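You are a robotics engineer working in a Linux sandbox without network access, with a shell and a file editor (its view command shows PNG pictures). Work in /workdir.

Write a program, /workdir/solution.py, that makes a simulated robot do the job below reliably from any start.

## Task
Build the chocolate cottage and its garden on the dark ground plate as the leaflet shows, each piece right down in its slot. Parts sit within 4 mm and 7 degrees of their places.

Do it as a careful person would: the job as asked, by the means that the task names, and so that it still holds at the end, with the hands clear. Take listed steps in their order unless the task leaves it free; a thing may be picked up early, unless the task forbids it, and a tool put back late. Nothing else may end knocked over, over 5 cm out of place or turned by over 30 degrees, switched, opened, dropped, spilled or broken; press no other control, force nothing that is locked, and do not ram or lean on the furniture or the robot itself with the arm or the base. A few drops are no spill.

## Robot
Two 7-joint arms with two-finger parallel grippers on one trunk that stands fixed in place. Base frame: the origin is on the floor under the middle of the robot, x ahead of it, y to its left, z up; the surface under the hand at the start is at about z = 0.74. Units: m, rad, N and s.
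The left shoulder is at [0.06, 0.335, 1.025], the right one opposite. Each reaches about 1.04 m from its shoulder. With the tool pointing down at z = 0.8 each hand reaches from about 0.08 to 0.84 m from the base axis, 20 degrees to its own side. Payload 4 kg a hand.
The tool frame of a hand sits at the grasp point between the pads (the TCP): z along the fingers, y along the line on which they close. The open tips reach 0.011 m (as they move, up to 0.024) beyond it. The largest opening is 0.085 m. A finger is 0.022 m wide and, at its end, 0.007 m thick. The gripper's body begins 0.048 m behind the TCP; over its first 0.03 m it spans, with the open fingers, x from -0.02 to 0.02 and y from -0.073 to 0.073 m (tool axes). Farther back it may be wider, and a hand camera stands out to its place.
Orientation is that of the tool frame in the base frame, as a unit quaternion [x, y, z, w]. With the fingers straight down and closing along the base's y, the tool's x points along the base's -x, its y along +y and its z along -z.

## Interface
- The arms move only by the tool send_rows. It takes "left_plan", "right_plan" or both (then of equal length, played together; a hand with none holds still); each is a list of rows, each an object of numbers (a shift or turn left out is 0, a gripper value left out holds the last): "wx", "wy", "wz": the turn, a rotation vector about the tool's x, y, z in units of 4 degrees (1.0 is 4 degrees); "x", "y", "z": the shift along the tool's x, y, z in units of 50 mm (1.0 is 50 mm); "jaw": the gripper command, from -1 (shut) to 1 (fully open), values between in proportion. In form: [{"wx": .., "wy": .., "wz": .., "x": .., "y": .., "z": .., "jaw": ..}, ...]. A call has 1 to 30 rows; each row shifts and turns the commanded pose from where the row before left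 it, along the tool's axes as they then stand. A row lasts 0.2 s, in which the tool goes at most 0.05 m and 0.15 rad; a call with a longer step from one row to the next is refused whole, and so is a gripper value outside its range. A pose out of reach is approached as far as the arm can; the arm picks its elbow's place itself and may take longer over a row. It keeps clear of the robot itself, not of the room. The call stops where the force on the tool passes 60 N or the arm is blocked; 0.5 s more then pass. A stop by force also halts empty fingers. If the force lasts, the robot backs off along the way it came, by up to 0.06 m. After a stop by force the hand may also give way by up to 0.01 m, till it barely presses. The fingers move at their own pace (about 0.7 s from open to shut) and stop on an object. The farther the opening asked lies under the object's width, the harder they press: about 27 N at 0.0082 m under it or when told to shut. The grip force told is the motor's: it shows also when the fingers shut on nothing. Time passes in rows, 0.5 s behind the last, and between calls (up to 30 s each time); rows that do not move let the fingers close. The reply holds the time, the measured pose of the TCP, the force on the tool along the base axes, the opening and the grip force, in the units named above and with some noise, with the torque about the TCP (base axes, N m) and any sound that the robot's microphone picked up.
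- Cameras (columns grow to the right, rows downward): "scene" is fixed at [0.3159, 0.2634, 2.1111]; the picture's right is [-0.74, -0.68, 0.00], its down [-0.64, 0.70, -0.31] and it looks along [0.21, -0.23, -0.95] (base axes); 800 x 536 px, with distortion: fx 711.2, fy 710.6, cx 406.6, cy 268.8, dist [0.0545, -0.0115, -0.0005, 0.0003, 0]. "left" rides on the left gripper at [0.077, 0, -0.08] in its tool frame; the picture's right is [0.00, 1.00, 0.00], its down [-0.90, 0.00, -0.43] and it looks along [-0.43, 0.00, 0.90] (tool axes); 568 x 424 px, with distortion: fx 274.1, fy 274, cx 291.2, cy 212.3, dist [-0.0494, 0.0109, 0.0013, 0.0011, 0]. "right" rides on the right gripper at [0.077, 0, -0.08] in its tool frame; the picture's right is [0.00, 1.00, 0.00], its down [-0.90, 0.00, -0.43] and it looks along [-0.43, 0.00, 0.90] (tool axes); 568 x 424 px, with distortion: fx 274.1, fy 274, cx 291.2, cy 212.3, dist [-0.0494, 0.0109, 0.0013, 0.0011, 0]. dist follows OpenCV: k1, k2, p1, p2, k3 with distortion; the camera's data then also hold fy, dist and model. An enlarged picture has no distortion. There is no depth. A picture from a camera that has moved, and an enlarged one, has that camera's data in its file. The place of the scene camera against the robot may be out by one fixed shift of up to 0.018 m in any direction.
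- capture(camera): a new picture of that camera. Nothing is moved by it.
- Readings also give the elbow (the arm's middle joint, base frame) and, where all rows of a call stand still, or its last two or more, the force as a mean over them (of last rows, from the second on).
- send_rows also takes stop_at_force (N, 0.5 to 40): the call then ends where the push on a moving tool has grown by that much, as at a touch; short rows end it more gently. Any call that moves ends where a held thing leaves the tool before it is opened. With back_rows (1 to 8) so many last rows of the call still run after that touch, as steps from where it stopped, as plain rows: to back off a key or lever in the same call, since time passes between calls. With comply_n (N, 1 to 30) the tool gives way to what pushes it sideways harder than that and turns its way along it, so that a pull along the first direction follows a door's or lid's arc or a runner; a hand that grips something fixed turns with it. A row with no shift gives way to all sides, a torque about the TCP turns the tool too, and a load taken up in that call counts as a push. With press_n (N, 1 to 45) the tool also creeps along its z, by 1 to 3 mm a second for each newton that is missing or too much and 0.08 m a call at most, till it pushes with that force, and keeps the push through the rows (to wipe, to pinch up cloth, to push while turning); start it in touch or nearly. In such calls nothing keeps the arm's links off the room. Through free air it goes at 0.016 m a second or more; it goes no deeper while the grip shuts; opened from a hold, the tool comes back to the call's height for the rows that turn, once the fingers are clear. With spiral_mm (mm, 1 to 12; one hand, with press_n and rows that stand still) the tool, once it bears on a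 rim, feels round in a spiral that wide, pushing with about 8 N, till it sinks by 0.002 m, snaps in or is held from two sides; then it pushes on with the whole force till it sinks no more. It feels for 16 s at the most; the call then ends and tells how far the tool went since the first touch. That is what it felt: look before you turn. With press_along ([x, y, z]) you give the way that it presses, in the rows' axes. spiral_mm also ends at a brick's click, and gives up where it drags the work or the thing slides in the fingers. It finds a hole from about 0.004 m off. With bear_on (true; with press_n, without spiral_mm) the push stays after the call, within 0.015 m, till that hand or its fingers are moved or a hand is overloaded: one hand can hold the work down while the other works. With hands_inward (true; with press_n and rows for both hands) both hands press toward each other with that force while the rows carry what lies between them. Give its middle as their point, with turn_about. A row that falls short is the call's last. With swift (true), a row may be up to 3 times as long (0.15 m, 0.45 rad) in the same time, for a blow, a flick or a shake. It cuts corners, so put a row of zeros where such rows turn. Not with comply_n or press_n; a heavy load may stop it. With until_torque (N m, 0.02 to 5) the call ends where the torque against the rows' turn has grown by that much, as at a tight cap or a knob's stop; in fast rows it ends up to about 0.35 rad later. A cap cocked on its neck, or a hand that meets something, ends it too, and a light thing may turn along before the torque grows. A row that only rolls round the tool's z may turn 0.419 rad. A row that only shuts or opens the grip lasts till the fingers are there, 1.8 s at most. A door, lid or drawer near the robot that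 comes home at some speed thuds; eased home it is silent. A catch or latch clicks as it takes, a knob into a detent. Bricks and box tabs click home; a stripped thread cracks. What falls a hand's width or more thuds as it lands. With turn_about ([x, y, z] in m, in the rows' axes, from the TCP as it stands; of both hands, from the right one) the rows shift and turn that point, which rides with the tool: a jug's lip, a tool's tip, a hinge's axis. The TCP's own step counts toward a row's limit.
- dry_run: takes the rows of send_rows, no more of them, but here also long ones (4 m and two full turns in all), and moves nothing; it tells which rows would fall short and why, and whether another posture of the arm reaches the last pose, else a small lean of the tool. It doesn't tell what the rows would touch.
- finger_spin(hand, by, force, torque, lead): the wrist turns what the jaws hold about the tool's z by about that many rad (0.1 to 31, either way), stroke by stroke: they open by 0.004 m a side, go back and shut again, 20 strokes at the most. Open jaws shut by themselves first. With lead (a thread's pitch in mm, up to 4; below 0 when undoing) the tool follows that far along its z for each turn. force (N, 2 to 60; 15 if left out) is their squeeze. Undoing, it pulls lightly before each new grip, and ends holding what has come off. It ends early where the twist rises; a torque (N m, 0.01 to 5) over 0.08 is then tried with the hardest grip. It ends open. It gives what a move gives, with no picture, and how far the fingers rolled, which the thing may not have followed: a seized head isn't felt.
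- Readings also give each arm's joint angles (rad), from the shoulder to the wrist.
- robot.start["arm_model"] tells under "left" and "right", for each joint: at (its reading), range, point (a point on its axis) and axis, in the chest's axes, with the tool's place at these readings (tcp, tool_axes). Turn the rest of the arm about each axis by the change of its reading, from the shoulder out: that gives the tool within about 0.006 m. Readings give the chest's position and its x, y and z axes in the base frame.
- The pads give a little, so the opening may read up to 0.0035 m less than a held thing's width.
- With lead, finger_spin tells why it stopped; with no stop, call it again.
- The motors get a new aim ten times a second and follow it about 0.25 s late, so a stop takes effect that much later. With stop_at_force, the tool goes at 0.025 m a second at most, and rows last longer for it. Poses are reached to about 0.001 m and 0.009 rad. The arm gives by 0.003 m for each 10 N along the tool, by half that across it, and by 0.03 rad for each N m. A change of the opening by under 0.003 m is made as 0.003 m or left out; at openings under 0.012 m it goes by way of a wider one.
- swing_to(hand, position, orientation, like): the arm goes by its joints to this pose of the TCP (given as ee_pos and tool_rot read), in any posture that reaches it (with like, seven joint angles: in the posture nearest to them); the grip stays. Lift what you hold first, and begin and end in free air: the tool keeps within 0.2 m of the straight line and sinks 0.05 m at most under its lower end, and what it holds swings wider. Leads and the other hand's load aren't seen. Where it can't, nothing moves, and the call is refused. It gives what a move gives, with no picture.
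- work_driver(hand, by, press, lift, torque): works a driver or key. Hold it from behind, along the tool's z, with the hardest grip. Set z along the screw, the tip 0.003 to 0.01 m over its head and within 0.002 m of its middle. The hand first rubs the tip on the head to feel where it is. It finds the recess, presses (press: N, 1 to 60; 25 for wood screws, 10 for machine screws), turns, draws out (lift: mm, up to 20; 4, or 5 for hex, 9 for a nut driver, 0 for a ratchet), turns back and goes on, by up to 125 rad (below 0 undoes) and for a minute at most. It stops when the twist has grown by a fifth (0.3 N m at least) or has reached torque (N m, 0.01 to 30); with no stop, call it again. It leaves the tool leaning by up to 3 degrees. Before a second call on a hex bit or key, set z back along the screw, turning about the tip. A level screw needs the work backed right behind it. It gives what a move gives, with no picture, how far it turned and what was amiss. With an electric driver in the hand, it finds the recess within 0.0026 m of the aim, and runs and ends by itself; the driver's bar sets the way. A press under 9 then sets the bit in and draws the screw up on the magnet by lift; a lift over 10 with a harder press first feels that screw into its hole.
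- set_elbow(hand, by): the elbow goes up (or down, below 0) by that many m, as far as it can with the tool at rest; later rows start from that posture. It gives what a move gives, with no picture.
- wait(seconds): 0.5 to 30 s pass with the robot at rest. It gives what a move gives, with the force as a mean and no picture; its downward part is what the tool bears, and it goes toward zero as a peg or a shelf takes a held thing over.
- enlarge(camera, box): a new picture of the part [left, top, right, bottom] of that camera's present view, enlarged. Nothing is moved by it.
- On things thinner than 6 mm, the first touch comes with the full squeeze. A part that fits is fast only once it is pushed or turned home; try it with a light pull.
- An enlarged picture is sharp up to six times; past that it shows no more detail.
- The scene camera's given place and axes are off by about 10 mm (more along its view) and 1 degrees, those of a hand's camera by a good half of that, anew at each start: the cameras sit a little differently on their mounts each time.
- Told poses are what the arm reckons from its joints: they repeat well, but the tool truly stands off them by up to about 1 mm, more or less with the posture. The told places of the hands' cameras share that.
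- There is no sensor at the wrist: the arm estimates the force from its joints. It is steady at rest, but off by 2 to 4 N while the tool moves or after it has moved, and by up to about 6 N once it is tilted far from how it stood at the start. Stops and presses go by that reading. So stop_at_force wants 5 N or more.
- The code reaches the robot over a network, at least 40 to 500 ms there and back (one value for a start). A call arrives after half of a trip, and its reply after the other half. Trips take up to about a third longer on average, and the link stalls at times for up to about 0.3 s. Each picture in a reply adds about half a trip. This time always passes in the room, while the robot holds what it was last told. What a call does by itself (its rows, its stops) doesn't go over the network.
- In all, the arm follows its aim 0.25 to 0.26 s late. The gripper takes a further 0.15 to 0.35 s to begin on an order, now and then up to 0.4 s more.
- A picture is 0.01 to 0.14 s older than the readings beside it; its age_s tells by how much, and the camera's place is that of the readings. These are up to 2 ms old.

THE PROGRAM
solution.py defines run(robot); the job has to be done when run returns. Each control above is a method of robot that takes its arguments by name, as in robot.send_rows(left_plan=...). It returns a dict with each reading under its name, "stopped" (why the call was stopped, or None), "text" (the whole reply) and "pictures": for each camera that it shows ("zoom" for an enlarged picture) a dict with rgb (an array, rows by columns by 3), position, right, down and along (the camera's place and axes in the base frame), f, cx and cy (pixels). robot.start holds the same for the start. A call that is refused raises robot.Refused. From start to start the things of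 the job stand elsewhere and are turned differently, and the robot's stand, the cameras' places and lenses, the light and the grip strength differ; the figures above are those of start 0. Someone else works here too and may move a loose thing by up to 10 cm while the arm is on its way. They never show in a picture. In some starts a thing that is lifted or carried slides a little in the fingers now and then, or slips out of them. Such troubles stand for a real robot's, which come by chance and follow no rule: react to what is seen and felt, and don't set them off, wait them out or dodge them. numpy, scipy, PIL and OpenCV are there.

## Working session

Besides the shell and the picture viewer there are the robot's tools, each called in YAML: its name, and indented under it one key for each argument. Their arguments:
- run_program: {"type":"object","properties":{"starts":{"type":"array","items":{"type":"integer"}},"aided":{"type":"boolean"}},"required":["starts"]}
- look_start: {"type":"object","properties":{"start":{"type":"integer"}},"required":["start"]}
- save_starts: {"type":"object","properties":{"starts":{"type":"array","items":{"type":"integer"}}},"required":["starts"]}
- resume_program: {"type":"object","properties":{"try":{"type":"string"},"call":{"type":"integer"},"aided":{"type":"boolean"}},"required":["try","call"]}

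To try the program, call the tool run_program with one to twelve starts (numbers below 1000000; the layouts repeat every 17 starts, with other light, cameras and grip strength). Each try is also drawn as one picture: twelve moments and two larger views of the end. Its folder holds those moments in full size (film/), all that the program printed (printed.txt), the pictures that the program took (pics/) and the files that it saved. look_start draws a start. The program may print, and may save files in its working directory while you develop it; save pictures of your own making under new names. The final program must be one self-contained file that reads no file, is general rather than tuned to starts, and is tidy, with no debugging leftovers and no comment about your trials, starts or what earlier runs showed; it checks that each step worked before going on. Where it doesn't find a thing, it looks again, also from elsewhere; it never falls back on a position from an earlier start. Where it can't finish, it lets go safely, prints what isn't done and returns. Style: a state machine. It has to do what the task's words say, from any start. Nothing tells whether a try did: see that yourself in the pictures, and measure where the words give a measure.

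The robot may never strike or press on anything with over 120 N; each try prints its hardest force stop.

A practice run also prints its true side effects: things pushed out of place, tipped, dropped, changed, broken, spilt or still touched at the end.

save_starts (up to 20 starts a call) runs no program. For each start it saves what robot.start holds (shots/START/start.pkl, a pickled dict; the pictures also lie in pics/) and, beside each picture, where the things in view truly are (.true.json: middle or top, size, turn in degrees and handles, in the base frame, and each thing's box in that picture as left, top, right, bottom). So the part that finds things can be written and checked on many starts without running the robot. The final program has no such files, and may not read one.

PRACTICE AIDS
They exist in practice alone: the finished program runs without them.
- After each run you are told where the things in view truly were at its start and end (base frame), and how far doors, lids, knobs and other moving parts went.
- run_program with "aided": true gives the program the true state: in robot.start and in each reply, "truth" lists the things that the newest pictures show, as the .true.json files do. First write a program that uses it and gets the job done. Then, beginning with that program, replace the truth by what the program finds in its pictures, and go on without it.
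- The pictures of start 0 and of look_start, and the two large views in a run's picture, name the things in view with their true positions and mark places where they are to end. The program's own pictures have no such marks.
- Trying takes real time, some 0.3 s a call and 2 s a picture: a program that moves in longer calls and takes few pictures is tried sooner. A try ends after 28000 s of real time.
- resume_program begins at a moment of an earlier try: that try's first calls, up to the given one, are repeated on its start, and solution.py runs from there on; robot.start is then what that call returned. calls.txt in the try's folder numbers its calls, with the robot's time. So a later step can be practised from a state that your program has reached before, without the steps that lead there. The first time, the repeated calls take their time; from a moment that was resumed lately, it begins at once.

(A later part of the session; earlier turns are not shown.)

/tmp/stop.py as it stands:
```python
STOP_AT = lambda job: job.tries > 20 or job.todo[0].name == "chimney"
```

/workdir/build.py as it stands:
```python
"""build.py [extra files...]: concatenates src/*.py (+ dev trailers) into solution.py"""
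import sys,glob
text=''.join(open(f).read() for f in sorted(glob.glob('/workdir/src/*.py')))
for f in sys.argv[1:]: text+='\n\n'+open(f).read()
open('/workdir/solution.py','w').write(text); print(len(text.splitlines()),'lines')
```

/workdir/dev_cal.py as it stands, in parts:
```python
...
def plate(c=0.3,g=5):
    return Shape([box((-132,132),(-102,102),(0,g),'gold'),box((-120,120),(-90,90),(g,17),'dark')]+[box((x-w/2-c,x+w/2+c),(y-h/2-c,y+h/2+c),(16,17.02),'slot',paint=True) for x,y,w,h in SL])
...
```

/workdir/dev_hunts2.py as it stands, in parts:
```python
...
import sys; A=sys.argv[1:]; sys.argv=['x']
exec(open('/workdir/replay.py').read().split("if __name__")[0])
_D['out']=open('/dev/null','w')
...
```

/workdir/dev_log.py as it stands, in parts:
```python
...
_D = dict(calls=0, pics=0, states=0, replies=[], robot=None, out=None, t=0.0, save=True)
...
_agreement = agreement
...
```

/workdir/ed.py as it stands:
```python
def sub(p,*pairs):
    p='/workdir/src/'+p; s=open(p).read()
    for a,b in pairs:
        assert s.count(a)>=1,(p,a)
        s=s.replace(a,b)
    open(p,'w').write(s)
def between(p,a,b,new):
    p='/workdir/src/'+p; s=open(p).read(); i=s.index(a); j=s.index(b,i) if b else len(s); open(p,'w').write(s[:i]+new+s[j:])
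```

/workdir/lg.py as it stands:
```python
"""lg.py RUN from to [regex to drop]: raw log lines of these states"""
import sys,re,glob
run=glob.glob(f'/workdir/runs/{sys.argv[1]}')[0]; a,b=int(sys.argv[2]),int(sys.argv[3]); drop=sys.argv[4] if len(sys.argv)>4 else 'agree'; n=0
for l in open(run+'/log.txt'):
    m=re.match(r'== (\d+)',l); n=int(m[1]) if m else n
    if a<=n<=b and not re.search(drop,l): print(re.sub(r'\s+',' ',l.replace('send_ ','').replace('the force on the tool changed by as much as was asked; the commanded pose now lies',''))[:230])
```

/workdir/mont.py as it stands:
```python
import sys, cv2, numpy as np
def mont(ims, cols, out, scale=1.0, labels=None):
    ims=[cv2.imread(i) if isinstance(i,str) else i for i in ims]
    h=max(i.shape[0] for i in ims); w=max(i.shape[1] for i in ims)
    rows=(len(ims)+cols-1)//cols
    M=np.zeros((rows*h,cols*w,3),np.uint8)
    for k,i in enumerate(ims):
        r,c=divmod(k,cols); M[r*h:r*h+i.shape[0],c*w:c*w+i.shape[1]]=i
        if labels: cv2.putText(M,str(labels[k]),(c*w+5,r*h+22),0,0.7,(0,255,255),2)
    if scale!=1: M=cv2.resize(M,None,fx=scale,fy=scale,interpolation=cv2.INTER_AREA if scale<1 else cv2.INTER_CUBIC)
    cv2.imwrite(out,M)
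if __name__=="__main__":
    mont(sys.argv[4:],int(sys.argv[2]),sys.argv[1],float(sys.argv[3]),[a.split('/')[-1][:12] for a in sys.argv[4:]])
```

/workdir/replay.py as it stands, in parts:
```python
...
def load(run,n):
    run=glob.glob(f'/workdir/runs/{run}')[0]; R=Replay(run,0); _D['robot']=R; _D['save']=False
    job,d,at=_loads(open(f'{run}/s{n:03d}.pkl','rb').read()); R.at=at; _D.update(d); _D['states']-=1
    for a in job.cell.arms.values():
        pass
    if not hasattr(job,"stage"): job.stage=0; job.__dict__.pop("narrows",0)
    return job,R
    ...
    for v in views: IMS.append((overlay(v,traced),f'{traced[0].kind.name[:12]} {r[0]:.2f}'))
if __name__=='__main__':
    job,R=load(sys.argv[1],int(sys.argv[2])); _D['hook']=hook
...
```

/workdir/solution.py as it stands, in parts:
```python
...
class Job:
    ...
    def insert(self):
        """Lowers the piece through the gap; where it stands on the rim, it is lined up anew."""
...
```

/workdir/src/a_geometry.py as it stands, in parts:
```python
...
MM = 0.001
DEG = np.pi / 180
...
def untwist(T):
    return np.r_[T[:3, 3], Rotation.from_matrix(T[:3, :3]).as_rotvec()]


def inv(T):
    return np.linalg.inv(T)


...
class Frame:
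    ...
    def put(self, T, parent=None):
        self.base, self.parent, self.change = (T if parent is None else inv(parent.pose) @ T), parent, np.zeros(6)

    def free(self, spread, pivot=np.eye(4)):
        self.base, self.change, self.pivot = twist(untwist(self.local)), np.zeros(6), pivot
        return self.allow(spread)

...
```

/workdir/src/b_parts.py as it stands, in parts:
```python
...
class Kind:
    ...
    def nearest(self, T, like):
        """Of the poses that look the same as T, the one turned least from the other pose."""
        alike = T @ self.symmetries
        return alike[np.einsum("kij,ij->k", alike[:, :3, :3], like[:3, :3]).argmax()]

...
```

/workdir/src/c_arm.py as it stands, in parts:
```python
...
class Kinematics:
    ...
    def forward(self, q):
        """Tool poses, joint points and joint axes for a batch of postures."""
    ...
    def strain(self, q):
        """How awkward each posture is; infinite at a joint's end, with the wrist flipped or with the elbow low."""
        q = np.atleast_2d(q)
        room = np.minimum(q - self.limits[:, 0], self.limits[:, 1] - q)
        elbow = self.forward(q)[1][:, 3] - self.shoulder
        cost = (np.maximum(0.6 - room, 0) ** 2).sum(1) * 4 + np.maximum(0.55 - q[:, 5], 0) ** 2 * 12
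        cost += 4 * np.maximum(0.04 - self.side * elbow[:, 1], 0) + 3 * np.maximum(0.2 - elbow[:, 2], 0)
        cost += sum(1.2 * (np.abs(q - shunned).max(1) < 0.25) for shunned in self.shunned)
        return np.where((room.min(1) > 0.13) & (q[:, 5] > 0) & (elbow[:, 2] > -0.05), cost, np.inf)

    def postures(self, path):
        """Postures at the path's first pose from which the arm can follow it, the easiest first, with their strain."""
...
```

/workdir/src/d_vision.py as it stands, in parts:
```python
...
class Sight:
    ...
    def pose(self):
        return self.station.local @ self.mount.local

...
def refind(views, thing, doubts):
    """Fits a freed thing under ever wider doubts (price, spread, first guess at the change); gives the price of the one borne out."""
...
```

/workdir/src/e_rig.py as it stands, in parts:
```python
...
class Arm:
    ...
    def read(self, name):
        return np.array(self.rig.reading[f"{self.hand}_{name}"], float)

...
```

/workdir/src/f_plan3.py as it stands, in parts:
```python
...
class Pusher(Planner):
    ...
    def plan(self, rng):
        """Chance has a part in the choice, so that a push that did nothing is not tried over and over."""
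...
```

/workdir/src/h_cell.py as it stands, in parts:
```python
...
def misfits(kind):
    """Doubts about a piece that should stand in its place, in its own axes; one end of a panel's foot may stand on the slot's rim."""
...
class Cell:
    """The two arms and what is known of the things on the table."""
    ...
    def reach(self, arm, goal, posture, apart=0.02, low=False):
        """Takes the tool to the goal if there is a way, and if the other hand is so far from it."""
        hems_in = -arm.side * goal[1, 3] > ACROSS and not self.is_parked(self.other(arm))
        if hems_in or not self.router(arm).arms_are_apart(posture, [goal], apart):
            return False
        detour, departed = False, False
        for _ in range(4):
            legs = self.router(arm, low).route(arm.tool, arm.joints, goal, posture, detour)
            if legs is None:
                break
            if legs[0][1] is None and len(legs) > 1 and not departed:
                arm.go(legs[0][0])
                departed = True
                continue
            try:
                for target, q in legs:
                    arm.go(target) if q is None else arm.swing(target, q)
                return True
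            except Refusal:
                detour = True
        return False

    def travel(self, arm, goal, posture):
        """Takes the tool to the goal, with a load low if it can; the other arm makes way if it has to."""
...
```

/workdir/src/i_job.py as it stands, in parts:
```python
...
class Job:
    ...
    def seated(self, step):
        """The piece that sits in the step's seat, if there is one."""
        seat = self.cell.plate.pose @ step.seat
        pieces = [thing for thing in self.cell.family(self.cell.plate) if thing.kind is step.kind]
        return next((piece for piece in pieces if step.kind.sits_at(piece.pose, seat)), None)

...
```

```bash
cd /workdir; python3 sm.py '028_start51' | cut -c1-500; python3 lg.py 028_start51 40 46 'swing| n[0-9]+ ' | cut -c1-200 | head -80
```

```text
# 028_start51
40 left wall t0: 41INSPECT
42 back gable t616: 43SURVEY
44 back gable t751: 3.8 r w8 67 0 120 -> r w8 60 0 120  4.2 | 121/1.5 A 12/1.2 12/1.0 12/0.5 I -0/0.3 SEAT[ 0.16 0.3 -0.12 0.07 0.1 0.34]
52 front gable t823: 0.6 r w8 23 0 117 -> r w8 30 0 116  2.0 | 116/0.8 A 12/0.4 I -0/0.5 SEAT[ 0.11 -0. -0.14 -0.04 0. 0.1 ]
60 left wall t872: 7.8 l w63 0 0 76 -> r w8 15 0 116 MEET [662.  29. 842.] 41.5 | !!63 REFUSED swing_to was refused: it found no way there; nothing moved !!63 REFUSED swing_to was refused: it found no way there; nothing moved !!63 REFUSED swing_to was refused: it found no way there; nothing moved !!63 REFUSED swing_to was refused: it found no way there; nothing moved !!63 REFUSED swing_to was refused: it found no way there; nothing moved !!63 REFUSED swing_to was refused: it found no way there; 
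65 left wall t1027: 7.0 l - -> r w8 15 0 116 MEET [664.  32. 873.] 6.2 | !!66 REFUSED swing_to was refused: it found no way there; nothing moved !!66 REFUSED swing_to was refused: it found no way there; nothing moved !!66 REFUSED swing_to was refused: it found no way there; nothing moved !!66 REFUSED swing_to was refused: it found no way there; nothing moved !!66 REFUSED swing_to was refused: it found no way there; nothing moved !!66 REFUSED swing_to was refused: it found no way there; nothing m
68 left wall t1055: 7.0 l - -> r w8 15 0 116 MEET [664.  32. 873.] 7.1 | !!69 REFUSED swing_to was refused: it found no way there; nothing moved !!69 REFUSED swing_to was refused: it found no way there; nothing moved !!69 REFUSED swing_to was refused: it found no way there; nothing moved !!69 REFUSED swing_to was refused: it found no way there; nothing moved !!69 SETBACK the hands find no way to meet 70RECOVER
71 left wall t1067: 6.5 l - -> r w8 15 0 116 MEET [654.  72. 819.] 6.3 |
73 left wall t1103: 15.8 l - -> l w63 1 0 76 RELAY [600. 114.] 19.9 | 74SET_DOWN*
75 left wall t1147: 8.2 l w63 0 0 76 -> r w8 15 0 116 MEET [662.  29. 842.] 36.9 | !!78 REFUSED swing_to was refused: it found no way there; nothing moved !!78 REFUSED swing_to was refused: it found no way there; nothing moved !!78 REFUSED swing_to was refused: it found no way there; nothing moved !!78 REFUSED swing_to was refused: it found no way there; nothing moved !!78 REFUSED swing_to was refused: it found no way there; nothing moved !!78 REFUSED swing_to was refused: it found no way there;
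80 left wall t1221: 6.6 l - -> r w8 15 0 116 MEET [654.  72. 819.] 6.7 | 121/2.1 A 67/0.3 I 61/0.6 A 62/0.4 I 55/0.5 A 55/0.9 56/0.9 56/1.0 I 11/0.8 A 12/0.8 11/1.2 12/1.0 I -0/0.6 SEAT[ 0.14 -0.09 -0.12 -0.05 0.02 0.02]
93 chimney t1346:
== 40 CHOOSE [left wall] call 257 t 0 cpu 0 
== 41 INSPECT [left wall] call 257 t 0 cpu 0 
== 42 CHOOSE [back gable] call 281 t 616 cpu 8 
== 43 SURVEY [back gable] call 281 t 616 cpu 8 
 ground plate [723.5 -69.9 749.7] yaw -95.4 tilt 0.0 
 house rack [643.4 276.6 747.2] yaw -81.9 tilt 0.0 
 garden rack [ 608.6 -325.8 747.2] yaw -98.2 tilt 0.0 
 roof [ 791.1 -272.2 749.9] yaw -93.3 tilt 0.0 
 roof [ 834.4 -378.1 749.9] yaw -111.3 tilt 0.0 
 wafer roll [ 727.8 -505.4 746.7] yaw 61.3 tilt 90.0 
 toadstool hat [803.8 168.8 750.8] yaw -0.1 tilt 0.0 
 chimney top [792. 295. 750.3] yaw -0.2 tilt 0.0 
 gable [790.7 -80. 801.2] yaw 84.4 tilt 7.3 
 gable [699.4 -71.2 801. ] yaw 84.5 tilt 7.4 
 side wall [548.5 91.7 745.4] yaw -71.5 tilt 90.0 
 level 0.7411652121220772 [-3.4 1.77 0.28 0.25 0.4 0.23] [-5.95 -0.42 0.95 -0.76 -0.52 -0.31] 
== 44 CHOOSE [back gable] call 317 t 751 cpu 46 
 PLAN 3.8 right w8 tilt 67 back 0 rise 120 -> right w8 tilt 60 back 0 rise 120 cpu 4.2 
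== 45 LOCATE [back gable] call 317 t 751 cpu 51 
 AT gable [790.8 -79.6 801.2] yaw 84.6 tilt 7.3 
== 46 PICK [back gable] call 320 t 779 cpu 51 
```

```bash
cd /workdir; cat > /tmp/t61.py <<'E'
import sys; sys.argv=['x']
exec(open('/workdir/replay.py').read().split("if __name__")[0])
def log(*a): pass
def gables(job,views,tag):
    for st in job.steps[:2]:
        g=job.seated(st); old=g.pose
        refind(views,g.free(np.zeros(6)),misfits(g.kind))
        print(tag,st.name,_D['pics'],untwist(inv(g.kind.nearest(job.cell.plate.pose@st.seat,g.pose))@g.pose)/np.repeat([MM,DEG],3),_agreement(views,[g]))
        g.put(old,g.parent)
job,R=load('026_start51',32); print(job.state)
rv=Cell.review
Cell.review=lambda self,views,things: gables(job,views,'check')
job.state=getattr(job,job.state.name.lower())()
job,R=load('026_start51',39); print(job.state)
lr=Cell.look_round
def look_round(self,*a,**k):
    v=lr(self,*a,**k); gables(job,v,'hunt'); return v
Cell.look_round=look_round
try: job.state=getattr(job,job.state.name.lower())()
except Exception as e: print(repr(e))
E
OMP_NUM_THREADS=1 python3 /tmp/t61.py; python3 lg.py 028_start51 60 81 'agree' | cut -c1-170 | head -150
```

```text
State.CHECK
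The right wall is in its place.
check back gable 73 [ 0.16 -0.18 -0.47  0.07 -0.09  0.13] (1.0, 118)
check front gable 73 [-0.15 -0.16 -0.35 -0.06 -0.03  0.15] (0.9813084112149533, 107)
State.SURVEY
hunt back gable 79 [-0.13 -0.09 -0.5  -0.02 -0.06  0.16] (0.9296875, 128)
hunt front gable 79 [-0.34 -0.19 -0.3  -0.19 -0.01  0.09] (0.9769230769230769, 130)
hunt back gable 82 [ 0.17 -0.09 -0.42 -0.02 -0.12  0.  ] (0.8742138364779874, 159)
hunt front gable 82 [-0.18  0.06 -0.19 -0.05  0.01  0.2 ] (0.0, 0)
hunt back gable 84 [-0.03 -0.21 -0.25 -0.08  0.03  0.32] (0.0, 0)
hunt front gable 84 [-0.18  0.06 -0.19 -0.05  0.01  0.2 ] (0.0, 0)
== 60 CHOOSE [left wall] call 382 t 872 cpu 64 
 PLAN 7.8 left w63 tilt 0 back 0 rise 76 -> right w8 tilt 15 back 0 rise 116 MEET [662. 29. 842.] cpu 41.5 
== 61 LOCATE [left wall] call 382 t 872 cpu 105 
 383 l n3 [610.7 33.3 949.4] F [-1. -1. -1.] open 85.3 0.2 t 904 
 384 swing l n0 [543.2 107.5 892. ] F [-0. -0. -2.] open 85.3 0.0 t 912 dq 0.02 
 385 l n1 [543.2 108.1 883.5] F [ 1. 0. -0.] open 85.3 0.1 t 913 
 AT side wall [548.2 91.4 745.4] yaw -71.6 tilt 90.0 
== 62 PICK [left wall] call 386 t 913 cpu 105 
 387 l n1 jaw [543.1 108.3 882.9] F [-0. -0. 1.] open 75.2 0.1 t 915 
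 388 l n2 [542.8 107.3 837.3] F [-0. 1. 0.] open 75.2 0.0 t 916 
 389 l n9 [543.1 107.4 802.2] F [-0. 0. 0.] open 75.2 0.0 t 918 
 391 l n12 [543. 107.5 762. ] F [ 0. -1. 0.] open 75.2 0.0 t 922 
 392 l n1 jaw [542.9 107.4 762.1] F [ 0. -1. 0.] open 62.5 15.4 t 923 
 396 l n4 [542.8 107.2 782.1] F [ 1. -1. -1.] open 62.5 15.3 t 928 
 397 l n2 [543.1 107.8 838.1] F [ 0. 0. -1.] open 62.5 15.0 t 929 
== 63 HAND_OVER [left wall] call 397 t 929 cpu 105 
 398 swing r n0 [ 399.9 -400.1 1019.7] F [-0. -0. 1.] open 85.3 0.1 t 934 dq 0.02 
 399 l n4 [497.8 129.4 933.4] F [ 0. 0. -0.] open 62.5 15.2 t 935 
 400 swing l n0 [529.4 102.1 970.9] F [-1. 1. -2.] open 62.5 14.8 t 939 dq 0.04 
 401 swing l n0 [ 560.5 75.2 1002.6] F [-2. 1. -2.] open 62.5 15.7 t 942 dq 0.00 
 REFUSED swing_to was refused: it found no way there; nothing moved 
 402 swing l n0 [ 400.1 399.5 1019.8] F [-0. 1. -1.] open 62.5 15.4 t 947 dq 0.07 
 403 swing l n0 [512. 210.5 977.8] F [-1. -0. -1.] open 62.5 15.3 t 951 dq 0.00 
 REFUSED swing_to was refused: it found no way there; nothing moved 
 404 swing l n0 [ 399.9 400. 1020. ] F [ 1. -1. -1.] open 62.5 15.1 t 956 dq 0.07 
 405 swing l n0 [512.1 210.6 977.9] F [-0. 0. -1.] open 62.5 15.1 t 961 dq 0.05 
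 REFUSED swing_to was refused: it found no way there; nothing moved 
 REFUSED swing_to was refused: it found no way there; nothing moved 
 406 swing l n0 [ 399.9 400.4 1019.7] F [-0. -2. -1.] open 62.5 15.5 t 966 dq 0.07 
 407 swing l n0 [512.1 210.5 977.6] F [-1. 1. 0.] open 62.5 15.1 t 970 dq 0.06 
 REFUSED swing_to was refused: it found no way there; nothing moved 
 408 swing l n0 [ 398.9 399.9 1019.5] F [-0. -2. -1.] open 62.5 15.3 t 975 dq 0.08 
 409 swing l n0 [512. 211. 977.8] F [-0. 0. 0.] open 62.5 15.6 t 980 dq 0.05 
 REFUSED swing_to was refused: it found no way there; nothing moved 
 410 swing l n0 [ 400.2 399.5 1019.8] F [-1. 0. -1.] open 62.5 15.6 t 984 dq 0.08 
 411 swing l n0 [512.2 211.1 977.6] F [-0. 1. -1.] open 62.5 15.4 t 989 dq 0.05 
 REFUSED swing_to was refused: it found no way there; nothing moved 
 412 swing l n0 [ 399.5 399.8 1019.9] F [-1. -0. -1.] open 62.5 15.4 t 994 dq 0.07 
 413 swing l n0 [512. 210.6 974.5] F [-2. 0. 1.] open 62.5 15.6 t 998 dq 0.06 
 REFUSED swing_to was refused: it found no way there; nothing moved 
 414 swing l n0 [ 399.9 400.2 1020.1] F [ 1. -2. -2.] open 62.5 15.6 t 1003 dq 0.07 
 415 swing l n0 [512. 210.5 977.5] F [-0. 2. 1.] open 62.5 15.3 t 1008 dq 0.05 
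 REFUSED swing_to was refused: it found no way there; nothing moved 
 416 swing l n0 [ 399.8 400.1 1020.3] F [ 0. 0. -2.] open 62.5 14.8 t 1013 dq 0.08 
 417 swing l n0 [511.5 211.2 977.1] F [-1. 0. -0.] open 62.5 15.0 t 1017 dq 0.05 
 REFUSED swing_to was refused: it found no way there; nothing moved 
 418 swing l n0 [ 400. 400.1 1020. ] F [ 0. -0. -1.] open 62.5 15.4 t 1022 dq 0.08 
 419 swing l n0 [511.6 211.3 977.8] F [-1. 0. 0.] open 62.5 15.2 t 1027 dq 0.05 
 REFUSED swing_to was refused: it found no way there; nothing moved 
 SETBACK the left arm finds no free way 
== 64 RECOVER [left wall] call 419 t 1027 cpu 107 
== 65 CHOOSE [left wall] call 419 t 1027 cpu 107 
 PLAN 7.0 left - -> right w8 tilt 15 back 0 rise 116 MEET [664. 32. 873.] cpu 6.2 
== 66 HAND_OVER [left wall] call 419 t 1027 cpu 113 
 REFUSED swing_to was refused: it found no way there; nothing moved 
 REFUSED swing_to was refused: it found no way there; nothing moved 
 REFUSED swing_to was refused: it found no way there; nothing moved 
 REFUSED swing_to was refused: it found no way there; nothing moved 
 REFUSED swing_to was refused: it found no way there; nothing moved 
 REFUSED swing_to was refused: it found no way there; nothing moved 
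 REFUSED swing_to was refused: it found no way there; nothing moved 
 REFUSED swing_to was refused: it found no way there; nothing moved 
 420 swing l n0 [634.2 25. 942.9] F [-0. 1. -2.] open 62.5 15.1 t 1041 dq 0.04 
 421 l n4 [634.1 26.1 849.4] F [0. 0. 0.] open 62.5 15.3 t 1042 
 REFUSED swing_to was refused: it found no way there; nothing moved 
 422 swing r n0 [ 399.9 -400. 1019.7] F [1. 0. 2.] open 85.3 0.0 t 1049 dq 0.05 
 REFUSED swing_to was refused: it found no way there; nothing moved 
 423 swing r n0 [ 399.9 -399.9 1019.9] F [-0. 1. 2.] open 85.3 0.0 t 1052 dq 0.06 
 REFUSED swing_to was refused: it found no way there; nothing moved 
 424 swing r n0 [ 399.9 -399.7 1020.1] F [ 1. -2. -0.] open 85.3 0.1 t 1055 dq 0.07 
 REFUSED swing_to was refused: it found no way there; nothing moved 
 SETBACK the hands find no way to meet 
== 67 RECOVER [left wall] call 424 t 1055 cpu 113 
== 68 CHOOSE [left wall] call 424 t 1055 cpu 113 
 PLAN 7.0 left - -> right w8 tilt 15 back 0 rise 116 MEET [664. 32. 873.] cpu 7.1 
== 69 HAND_OVER [left wall] call 424 t 1055 cpu 121 
 425 swing l n0 [634.2 26. 848.7] F [-0. 1. -2.] open 62.5 15.4 t 1064 dq 0.01 
 REFUSED swing_to was refused: it found no way there; nothing moved 
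 426 swing r n0 [ 399.8 -399.8 1019.9] F [ 1. -2. 0.] open 85.3 0.0 t 1065 dq 0.07 
 REFUSED swing_to was refused: it found no way there; nothing moved 
 427 swing r n0 [ 399.8 -399.8 1019.9] F [ 1. -2. 0.] open 85.3 0.1 t 1066 dq 0.07 
 REFUSED swing_to was refused: it found no way there; nothing moved 
 428 swing r n0 [ 399.8 -399.8 1019.9] F [ 1. -1. 0.] open 85.3 0.0 t 1067 dq 0.07 
 REFUSED swing_to was refused: it found no way there; nothing moved 
 SETBACK the hands find no way to meet 
== 70 RECOVER [left wall] call 428 t 1067 cpu 121 
== 71 CHOOSE [left wall] call 428 t 1067 cpu 121 
 PLAN 6.5 left - -> right w8 tilt 15 back 0 rise 116 MEET [654. 72. 819.] cpu 6.3 
== 72 HAND_OVER [left wall] call 428 t 1067 cpu 127 
 429 l n1 [634.1 25.6 853.5] F [ 1. 0. -2.] open 62.5 15.8 t 1075 
 430 swing l n0 [645.7 42.2 887. ] F [-1. -0. -3.] open 62.5 15.6 t 1077 dq 0.02 
 431 swing l n0 [644.6 44. 892.2] F [ 1. -0. -2.] open 62.5 15.5 t 1080 dq 0.02 
 432 swing l n0 [631. 42.5 892.2] F [ 0. -0. -0.] open 62.5 15.5 t 1083 dq 0.01 
 433 swing l n0 [617.3 48.1 889. ] F [ 1. -0. -1.] open 62.5 15.5 t 1086 dq 0.01 
 434 swing l n0 [618.1 65.4 837. ] F [-2. -0. -1.] open 62.5 15.1 t 1090 dq 0.01 
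 435 l n1 [618.2 65.3 832.6] F [ 1. -1. -1.] open 62.5 15.3 t 1091 
 436 swing r n0 [598.3 -35.6 923.6] F [-1. 1. 1.] open 85.3 0.1 t 1102 dq 0.02 
 437 r n1 [597.6 -35.1 909.2] F [-2. -0. 2.] open 85.3 0.0 t 1103 
== 73 CHOOSE [left wall] call 439 t 1103 cpu 128 
 PLAN 15.8 left - -> left w63 tilt 1 back 0 rise 76 RELAY [600. 114.] cpu 19.9 
== 74 SET_DOWN [left wall] call 439 t 1103 cpu 148 
 440 swing l n0 [643.1 78.5 834.1] F [-0. -1. -0.] open 62.5 15.4 t 1127 dq 0.02 
 441 swing l n0 [647.2 87. 833.6] F [-1. 0. 0.] open 62.5 15.4 t 1130 dq 0.01 
 442 swing l n0 [624.7 91.1 823. ] F [ 0. 1. -1.] open 62.5 14.9 t 1132 dq 0.03 
 443 swing l n0 [574. 95.4 837.4] F [ 0. 0. -2.] open 62.5 15.4 t 1136 dq 0.04 
 445 l n1 [574.1 95.5 838.3] F [-1. 1. -2.] open 62.5 15.7 t 1137 
 446 l n25 [573.9 95.7 761. ] F [-1. -0. 0.] open 62.5 15.7 t 1143 STOP stopped in row 25 (left hand): on the row's line, as far along as t 
 447 l n1 jaw [573.9 95.7 761. ] F [-0. -0. -0.] open 74.7 0.0 t 1144 
 448 l n4 [574.4 95.4 781.2] F [ 0. -0. -2.] open 74.7 0.0 t 1146 
 449 l n2 [573.6 96. 837.8] F [ 0. 1. -1.] open 74.7 0.1 t 1147 
== 75 CHOOSE [left wall] call 449 t 1147 cpu 148 
 PLAN 8.2 left w63 tilt 0 back 0 rise 76 -> right w8 tilt 15 back 0 rise 116 MEET [662. 29. 842.] cpu 36.9 
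== 76 LOCATE [left wall] call 449 t 1147 cpu 185 
 450 l n1 jaw [573.7 95.8 837.1] F [ 0. 1. -1.] open 85.3 0.1 t 1178 
 451 r n2 [553.2 -59.4 923.6] F [-1. 2. 1.] open 85.3 0.2 t 1179 
 452 swing r n0 [ 400. -400.1 1019.5] F [-1. 0. 3.] open 85.3 0.1 t 1186 dq 0.02 
 453 l n2 [566.2 101.9 883. ] F [-1. 0. -1.] open 85.3 0.0 t 1188 
 AT side wall [581.5 90.3 745.4] yaw 140.0 tilt 90.0 
== 77 PICK [left wall] call 454 t 1188 cpu 185 
 455 l n1 jaw [566.4 101.5 882.9] F [-1. 0. -1.] open 75.2 0.1 t 1189 
 456 l n2 [568.5 100.7 838. ] F [-2. -1. -0.] open 75.2 0.0 t 1190 
 457 l n10 [569.4 101.7 801.4] F [0. 0. 0.] open 75.2 0.0 t 1193 
 459 l n10 [568.4 101.3 762.7] F [-0. -0. 0.] open 75.2 0.1 t 1196 
 460 l n1 [568.6 101.7 761.6] F [-1. -1. 1.] open 75.2 0.1 t 1197 
 461 l n1 jaw [568.5 101.7 761.9] F [-1. -0. 1.] open 62.5 15.2 t 1198 
 465 l n4 [568.4 101.7 782.2] F [-1. 1. -4.] open 62.5 14.6 t 1203 
 466 l n2 [569. 101.7 838.6] F [ 1. 0. -2.] open 62.5 14.9 t 1204 
== 78 HAND_OVER [left wall] call 466 t 1204 cpu 185 
 467 l n6 [523.6 122.2 982.4] F [-2. 0. -2.] open 62.5 14.7 t 1207 
 REFUSED swing_to was refused: it found no way there; nothing moved 
 468 swing l n0 [ 400. 399.5 1019.5] F [ 0. -2. -2.] open 62.5 15.2 t 1210 dq 0.06 
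 REFUSED swing_to was refused: it found no way there; nothing moved 
 469 swing l n0 [ 400.1 399.6 1020.3] F [-1. -1. -1.] open 62.5 14.8 t 1213 dq 0.07 
 REFUSED swing_to was refused: it found no way there; nothing moved 
 REFUSED swing_to was refused: it found no way there; nothing moved 
 470 swing l n0 [ 400.2 400. 1019.5] F [ 0. -0. -1.] open 62.5 15.1 t 1215 dq 0.07 
 REFUSED swing_to was refused: it found no way there; nothing moved 
 471 swing l n0 [ 400.2 400. 1020.2] F [ 0. 0. -1.] open 62.5 14.5 t 1216 dq 0.07 
 REFUSED swing_to was refused: it found no way there; nothing moved 
 472 swing l n0 [ 400.2 400.1 1019.9] F [-0. 0. -1.] open 62.5 15.3 t 1217 dq 0.07 
 REFUSED swing_to was refused: it found no way there; nothing moved 
 REFUSED swing_to was refused: it found no way there; nothing moved 
 473 swing l n0 [ 400.2 400.4 1019.7] F [ 0. 1. -1.] open 62.5 15.9 t 1219 dq 0.08 
 REFUSED swing_to was refused: it found no way there; nothing moved 
 474 swing l n0 [ 400.1 400.1 1019.4] F [-0. 0. -1.] open 62.5 15.4 t 1220 dq 0.08 
 REFUSED swing_to was refused: it found no way there; nothing moved 
 475 swing l n0 [ 400. 400.2 1019.6] F [-0. -1. -2.] open 62.5 15.5 t 1221 dq 0.08 
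 REFUSED swing_to was refused: it found no way there; nothing moved 
 SETBACK the left arm finds no free way 
== 79 RECOVER [left wall] call 475 t 1221 cpu 186 
```

```bash
cd /workdir; cat src/g_route.py; cat > /tmp/t62.py <<'E'
import sys; sys.argv=['x']
exec(open('/workdir/replay.py').read().split("if __name__")[0])
for n in (63,66,69,72,78,81):
    job,R=load('028_start51',n); m=job.plan.meeting
    print(n,job.state)
    for h,a in job.cell.arms.items():
        q=m.postures[h][-1 if h=='left' else 0]; T,P,_=a.model.forward(q)
        print('  ',h,q,'z',T[0,:3,2],'x',T[0,:3,0],'p',T[0,:3,3],'elbow',P[0,3],'wrist',P[0,5],a.model.strain(q))
print(a.model.limits.T)
E
OMP_NUM_THREADS=1 python3 /tmp/t62.py; python3 - <<'E'
import pickle
r=pickle.load(open('/workdir/runs/028_start51/replies.pkl','rb'))
print(set(x for c,x in r if isinstance(x,str)))
E
```

```text
# ---------------------------------------------------------------- ways through the air

CARRY_ROOM = 0.025      # between a carried piece, however it may come to hang, and what lies under it


class Relief:
    """For each square centimetre of the bench, how high things stand near it and how much harm a fall there may do."""

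    def __init__(self, things, plate, level):
        self.level, size = level, np.add(self.cells(BENCH[1]), 1)
        heights, crowd = np.full(size, level), np.zeros(size)
        for thing in things:
            points = apply(thing.pose, thing.shape.skin)
            np.maximum.at(heights, self.cells(points), points[:, 2])
            np.maximum.at(crowd, self.cells(points), bool(thing.kind.pinches) * (1 if thing.parent is plate else 0.3))
        front = min(thing.corners[:, 0].min() for thing in things if not thing.kind.pinches)
        ahead = BENCH[0, 0] + 0.01 * np.arange(size[0])[:, None]
        self.heights = maximum_filter(heights, 5)
        self.harms = gaussian_filter(maximum_filter(crowd, 5), 3) + 10 * np.maximum(ahead - 0.76, 0)
        self.harms += np.interp(ahead - front, (-0.12, -0.02, 0.03, 0.08, 0.13), (5, 3, 1, 0.25, 0))

    @staticmethod
    def cells(points):
        return tuple(np.rint((np.clip(points[..., k], *BENCH[:, k]) - BENCH[0, k]) / 0.01).astype(int) for k in (0, 1))

    def room(self, clouds):
        """How far each cloud of points stays above the things."""
        return (clouds[..., 2] - self.heights[self.cells(clouds)]).min(-1)

    def harm(self, points):
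        return self.harms[self.cells(points)]


class Router:
    """Ways for one arm that keep clear of the things and the other arm; swings keep above a floor as well."""

    LEDGES = ((0, 0), (0, 0.05), (0.05, 0.05), (0.02, 0.13), (0.11, 0.11))      # higher, and nearer to the shoulder

    def __init__(self, arm, other, things, floor):
        self.model, self.outline, self.envelope, self.floor = arm.model, arm.outline, arm.envelope, floor
        self.other = other.body
        self.things = things + self.other

    def line_is_clear(self, A, B):
        room = clearance(self.outline, [A] + line(A, B, 0.015, 0.08), self.things, 12 * MM)
        return room.min() > min(room[0], room[-1], 11 * MM) - MM

    def arms_are_apart(self, postures, tools, least=0.02):
        return (distances(self.model.bones(postures), self.other, 0.08).min() > 0.07
                and clearance(self.outline, tools, self.other, 0.03).min() > least)

    def is_high(self, cloud):
        return cloud[..., 2].min() > self.floor - 0.008

    def swing_is_clear(self, a, b):
        postures = np.linspace(a, b, 3 + int(np.abs(b - a).max() / 0.07))
        tools = self.model.forward(postures)[0]
        places, cloud = tools[:, :3, 3], swept(self.envelope, tools)
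        sinks = min(places[0, 2], places[-1, 2]) - places[:, 2].min()
        strays = cdist(places, np.linspace(places[0], places[-1], 20)).min(1).max()
        bulges = cloud[..., 0].max() - max(cloud[[0, -1], :, 0].max(), 0.8)
        return (sinks < 0.04 and strays < 0.17 and bulges < 0.025 and self.is_high(cloud)
                and cloud[..., 0].min() > 0.17 and self.arms_are_apart(postures, tools))

    def ledges(self, tool, posture):
        """Poses, with postures, in a straight line from this one, at which a swing may begin or end."""
        lack = max(self.floor - apply(tool, self.envelope)[:, 2].min(), 0)
        homeward, found = unit((self.model.shoulder - tool[:3, 3]) * (1, 1, 0)), []
        for higher, nearer in self.LEDGES:
            ledge = shift(Z * (lack + higher) + homeward * nearer) @ tool
            if not lack + higher + nearer:
                found.append((tool, posture))
            elif self.model.spare_reach(ledge) > 0.012 and self.line_is_clear(tool, ledge):
                found += [(ledge, q) for q in self.model.solve(ledge, posture)]
        return found

    def swings(self, postures, halvings):
        """The postures by which the arm swings through these, where need be with a stop halfway; or None."""
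        stops = []
        for a, b in zip(postures, postures[1:]):
            part = [b] if self.swing_is_clear(a, b) else None
            if halvings and not part:
                tools = self.model.forward([a, (a + b) / 2, b])[0]
                half = pose(tools[1, :3, :3], tools[::2, :3, 3].mean(0))
                half = raised(half, max(self.floor + 0.02 - apply(half, self.envelope)[:, 2].min(), 0))
                for q in self.model.solve(half, (a + b) / 2):
                    part = self.swings([a, q, b], halvings - 1) if np.isfinite(self.model.strain(q)[0]) else None
            if not part:
                return None
            stops += part
        return stops

    def route(self, tool, posture, goal, last, detour=False):
        """Legs of (pose, posture to swing to or None for a straight line); None where there is no way."""
        if np.abs(last - posture).max() < 0.35 and self.line_is_clear(tool, goal):
            return [(goal, None)]
        pairs = sorted(product(self.ledges(tool, posture), self.ledges(goal, last)),
                       key=lambda pair: gap(tool, pair[0][0])[0] + gap(goal, pair[1][0])[0])
        for by_rest, halvings in [(False, 0), (False, 2), (True, 2)][2 * detour:]:
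            for (out, a), (back, b) in pairs:
                stops = self.swings([a] + [self.model.rest((a[6] + b[6]) / 2)] * by_rest + [b], halvings)
                if stops:
                    swings = [(self.model.forward(q)[0][0], q) for q in stops[:-1]] + [(back, b)]
                    return [(out, None)] * (out is not tool) + swings + [(goal, None)] * (back is not goal)
        return None


class Carrier(Router):
    """Ways in short swings that keep a load low, and over places where a fall would do little harm."""

    def __init__(self, arm, other, things, floor, relief):
        super().__init__(arm, other, things, floor)
        self.relief, self.middle = relief, apply(arm.load.local, arm.load.shape.middle)

    def is_high(self, cloud):
        return self.relief.room(cloud).min() > CARRY_ROOM - 0.012

    def route(self, tool, posture, goal, last, detour=False):
        """The way ends above the goal where the load could touch something there, were it to slide."""
        start, end = apply(np.array([tool, goal]), self.middle)
        count = 1 + detour + round(max(np.linalg.norm(end - start) / 0.13, np.abs(last - posture).max()))
        share = np.linspace(0, 1, 4 * count + 1)[:, None]
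        seeds = posture + (last - posture) * share
        turned = self.model.forward(seeds)[0]
        bends = product(np.arange(-0.12, 0.13, 0.04), np.arange(-0.12, 0.13, 0.04), [0]) if count > 1 else [(0, 0, 0)]
        tracks = [start + (end - start) * share + 4 * share * (1 - share) * bend for bend in bends]
        tracks.sort(key=lambda track: self.relief.harm(track).mean() + 2 * np.linalg.norm(np.diff(track, axis=0), axis=1).sum())
        for track, extra in product(tracks[:20], (0, 0.04)):
            tools = turned.copy()
            tools[:, :3, 3] += track - apply(turned, self.middle)
            needed = tools[:, 2, 3] + CARRY_ROOM - self.relief.room(swept(self.envelope, tools))
            stops = tools[::4].copy()
            stops[:, 2, 3] = maximum_filter(needed, 9)[::4] + extra
            stops[[0, -1], 2, 3] = np.maximum(stops[[0, -1], 2, 3], tools[[0, -1], 2, 3])
            postures = self.model.solve(stops, seeds[::4])
            if (len(postures) == len(stops) and np.isfinite(self.model.strain(postures[1:])).all()
                    and all(self.swing_is_clear(*ends) for ends in zip(postures, postures[1:]))):
                arrival = raised(goal, max(needed[-1] - goal[2, 3], 0))
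                return ([(stops[0], None)] * bool(stops[0, 2, 3] > tool[2, 3] + 4 * MM) + list(zip(stops[1:], postures[1:]))
                        + [(arrival, None)] * bool(stops[-1, 2, 3] > arrival[2, 3] + MM))
        return None


def lookout(arm, focus, distance, elevation, azimuth, roll=0):
    """The tool pose from which the camera looks at the focus; the azimuth counts from the robot to the arm's side."""
    toward = turn(Z, -arm.side * azimuth) @ turn(Y, elevation) @ shift(-distance * X) @ pose(np.c_[Y, Z, X])
    return shift(focus) @ toward @ turn(Z, roll) @ inv(arm.mount.local)
63 State.HAND_OVER
   left [-0.26  1.17 -0.71  2.03 -2.67  0.77 -2.69] z [ 0.61 -0.71 -0.36] x [ 0.33 -0.18  0.93] p [0.62 0.02 0.84] elbow [0.43 0.44 1.19] wrist [0.43 0.24 0.95] [0.54]
   right [-0.11  0.85 -0.31  2.25 -2.44  1.   -0.25] z [ 0.61  0.71 -0.36] x [-0.51  0.   -0.86] p [ 0.57 -0.07  0.89] elbow [ 0.37 -0.37  1.3 ] wrist [ 0.38 -0.29  1.  ] [0.43]
66 State.HAND_OVER
   left [-0.14  1.34 -0.49  2.   -2.43  1.35 -2.42] z [ 0.71 -0.71 -0.01] x [-0.18 -0.18  0.97] p [0.63 0.03 0.85] elbow [0.46 0.39 1.12] wrist [0.41 0.24 0.85] [0.32]
   right [-0.32  1.37 -0.53  2.28 -2.33  1.45 -2.46] z [ 0.71  0.71 -0.  ] x [0.01 0.   1.  ] p [ 0.56 -0.08  0.87] elbow [ 0.45 -0.46  1.11] wrist [ 0.34 -0.29  0.87] [0.82]
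69 State.HAND_OVER
   left [-0.44  1.63 -0.95  1.99 -2.4   0.98 -1.96] z [ 0.71 -0.71 -0.01] x [-0.18 -0.18  0.97] p [0.63 0.03 0.85] elbow [0.44 0.52 1.  ] wrist [0.41 0.24 0.85] [0.68]
   right [-0.57  1.6  -0.86  2.27 -2.36  1.13 -2.13] z [ 0.71  0.71 -0.  ] x [0.01 0.   1.  ] p [ 0.56 -0.08  0.87] elbow [ 0.41 -0.56  1.02] wrist [ 0.34 -0.29  0.87] [1.08]
72 State.HAND_OVER
   left [-0.02  0.85 -0.18  1.84 -1.69  0.63  1.95] z [ 0.35 -0.71 -0.61] x [ 0.75 -0.18  0.64] p [0.62 0.07 0.83] elbow [0.38 0.34 1.3 ] wrist [0.51 0.28 1.02] [0.13]
   right [ 0.12  0.66 -0.08  1.88 -1.6   0.64  1.44] z [ 0.35  0.71 -0.61] x [0.87 0.   0.49] p [ 0.6  -0.04  0.91] elbow [ 0.32 -0.31  1.36] wrist [ 0.49 -0.25  1.1 ] [0.28]
78 State.HAND_OVER
   left [-0.42  1.36 -1.    2.02 -2.92  0.66 -2.22] z [ 0.61 -0.71 -0.36] x [ 0.33 -0.18  0.93] p [0.62 0.02 0.84] elbow [0.43 0.5  1.12] wrist [0.43 0.24 0.95] [1.21]
   right [-0.4   1.   -0.74  2.24 -2.63  0.79  0.15] z [ 0.61  0.71 -0.36] x [-0.51 -0.   -0.86] p [ 0.57 -0.07  0.89] elbow [ 0.38 -0.47  1.25] wrist [ 0.38 -0.29  1.  ] [0.51]
81 State.HAND_OVER
   left [-0.02  0.85 -0.18  1.84 -1.69  0.63  1.95] z [ 0.35 -0.71 -0.61] x [ 0.75 -0.18  0.64] p [0.62 0.07 0.83] elbow [0.38 0.34 1.3 ] wrist [0.51 0.28 1.02] [0.13]
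   right [ 0.12  0.66 -0.08  1.88 -1.6   0.64  1.44] z [ 0.35  0.71 -0.61] x [0.87 0.   0.49] p [ 0.6  -0.04  0.91] elbow [ 0.32 -0.31  1.36] wrist [ 0.49 -0.25  1.1 ] [0.28]
[[-3.05 -2.2  -3.05  0.03 -3.05 -2.04 -3.05]
 [ 3.05  2.2   3.05  2.53  3.05  2.04  3.05]]
{'swing_to was refused: it found no way there; nothing moved'}
```

```bash
cd /workdir; cat > /tmp/t63.py <<'E'
import pickle,glob,numpy as np
np.set_printoptions(precision=2,suppress=True,linewidth=200)
Q={'left':[],'right':[]}; ref=0; per={}
for f in sorted(glob.glob('/workdir/runs/02[3-8]*/replies.pkl')):
    r=pickle.load(open(f,'rb')); prev=None
    per[f.split('/')[-2]]=(sum(isinstance(x,str) for c,x in r),sum(c=='swing_to' for c,x in r))
    for c,x in r:
        if isinstance(x,str) or 'left_ee_pos' not in x: continue
        if c=='swing_to' and prev:
            for h in Q:
                if np.abs(np.array(x[h+'_joint angles'])-prev[h+'_joint angles']).max()>0.03: Q[h].append(x[h+'_joint angles'])
        prev=x
print(per)
for h in Q:
    q=np.array(Q[h]); print(h,len(q)); print(np.percentile(q,[0,0.5,2,50,98,99.5,100],axis=0))
E
python3 /tmp/t63.py
```

```text
{'023_start41': (0, 213), '023_start42': (1, 1076), '023_start43': (0, 149), '023_start44': (0, 76), '023_start45': (0, 140), '023_start46': (0, 150), '023_start47': (0, 618), '023_start48': (0, 175), '024_start41': (0, 21), '025_start41': (0, 25), '025_start46': (0, 28), '026_start49': (0, 152), '026_start50': (0, 137), '026_start51': (1, 57), '026_start52': (0, 143), '026_start53': (0, 152), '026_start54': (0, 140), '026_start55': (0, 144), '026_start56': (0, 148), '027_start51': (0, 42), '028_start51': (38, 130)}
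left 1717
[[-1.34  0.06 -2.03  0.19 -2.52  0.28 -2.63]
 [-1.25  0.07 -1.96  0.46 -1.47  0.4  -2.6 ]
 [-1.23  0.48 -1.67  0.55 -0.77  0.45 -2.56]
 [-0.2   0.93 -0.87  1.23  0.59  1.19 -0.74]
 [ 0.54  1.22  0.37  2.12  1.9   1.7   2.56]
 [ 0.62  1.34  0.81  2.21  2.22  1.81  2.63]
 [ 0.9   1.63  0.82  2.32  2.73  1.87  2.69]]
right 2136
[[-1.51  0.01 -2.19  0.32 -1.55  0.29 -2.75]
 [-1.46  0.04 -2.04  0.53 -0.85  0.33 -2.54]
 [-1.23  0.26 -1.89  0.62 -0.75  0.53 -2.41]
 [-0.32  0.87 -0.8   1.28  0.58  1.22 -0.28]
 [ 0.38  1.16  0.2   2.13  1.55  1.6   2.48]
 [ 0.48  1.24  0.52  2.22  1.89  1.67  2.62]
 [ 0.62  1.32  0.84  2.4   2.24  1.85  2.81]]
```

```bash
cd /workdir; cat > /tmp/e3.py <<'E'
import sys; sys.path.insert(0,'/workdir')
from ed import *
sub('c_arm.py',("        cost += sum(1.2 *","        cost += 3 * np.maximum(-1.7 - q[:, 4], 0)\n        cost += sum(1.2 *"))
sub('h_cell.py',("""            except Refusal:
                detour = True
        return False""","""            except Refusal:
                if detour:
                    break
                detour = True
        return False"""),("for _ in range(4):\n            legs =","while True:\n            legs ="))
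E
python3 /tmp/e3.py; sed -n '/def reach/,/def travel/p' src/h_cell.py; echo 'STOP_AT = lambda job: job.tries > 20' > /tmp/stop.py; python3 build.py dev_log.py /tmp/stop.py; python3 -c "import ast;ast.parse(open('solution.py').read())"
```

```text
    def reach(self, arm, goal, posture, apart=0.02, low=False):
        """Takes the tool to the goal if there is a way, and if the other hand is so far from it."""
        hems_in = -arm.side * goal[1, 3] > ACROSS and not self.is_parked(self.other(arm))
        if hems_in or not self.router(arm).arms_are_apart(posture, [goal], apart):
            return False
        detour, departed = False, False
        while True:
            legs = self.router(arm, low).route(arm.tool, arm.joints, goal, posture, detour)
            if legs is None:
                break
            if legs[0][1] is None and len(legs) > 1 and not departed:
                arm.go(legs[0][0])
                departed = True
                continue
            try:
                for target, q in legs:
                    arm.go(target) if q is None else arm.swing(target, q)
                return True
            except Refusal:
                if detour:
                    break
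                detour = True
        return False

    def travel(self, arm, goal, posture):
2905 lines
```

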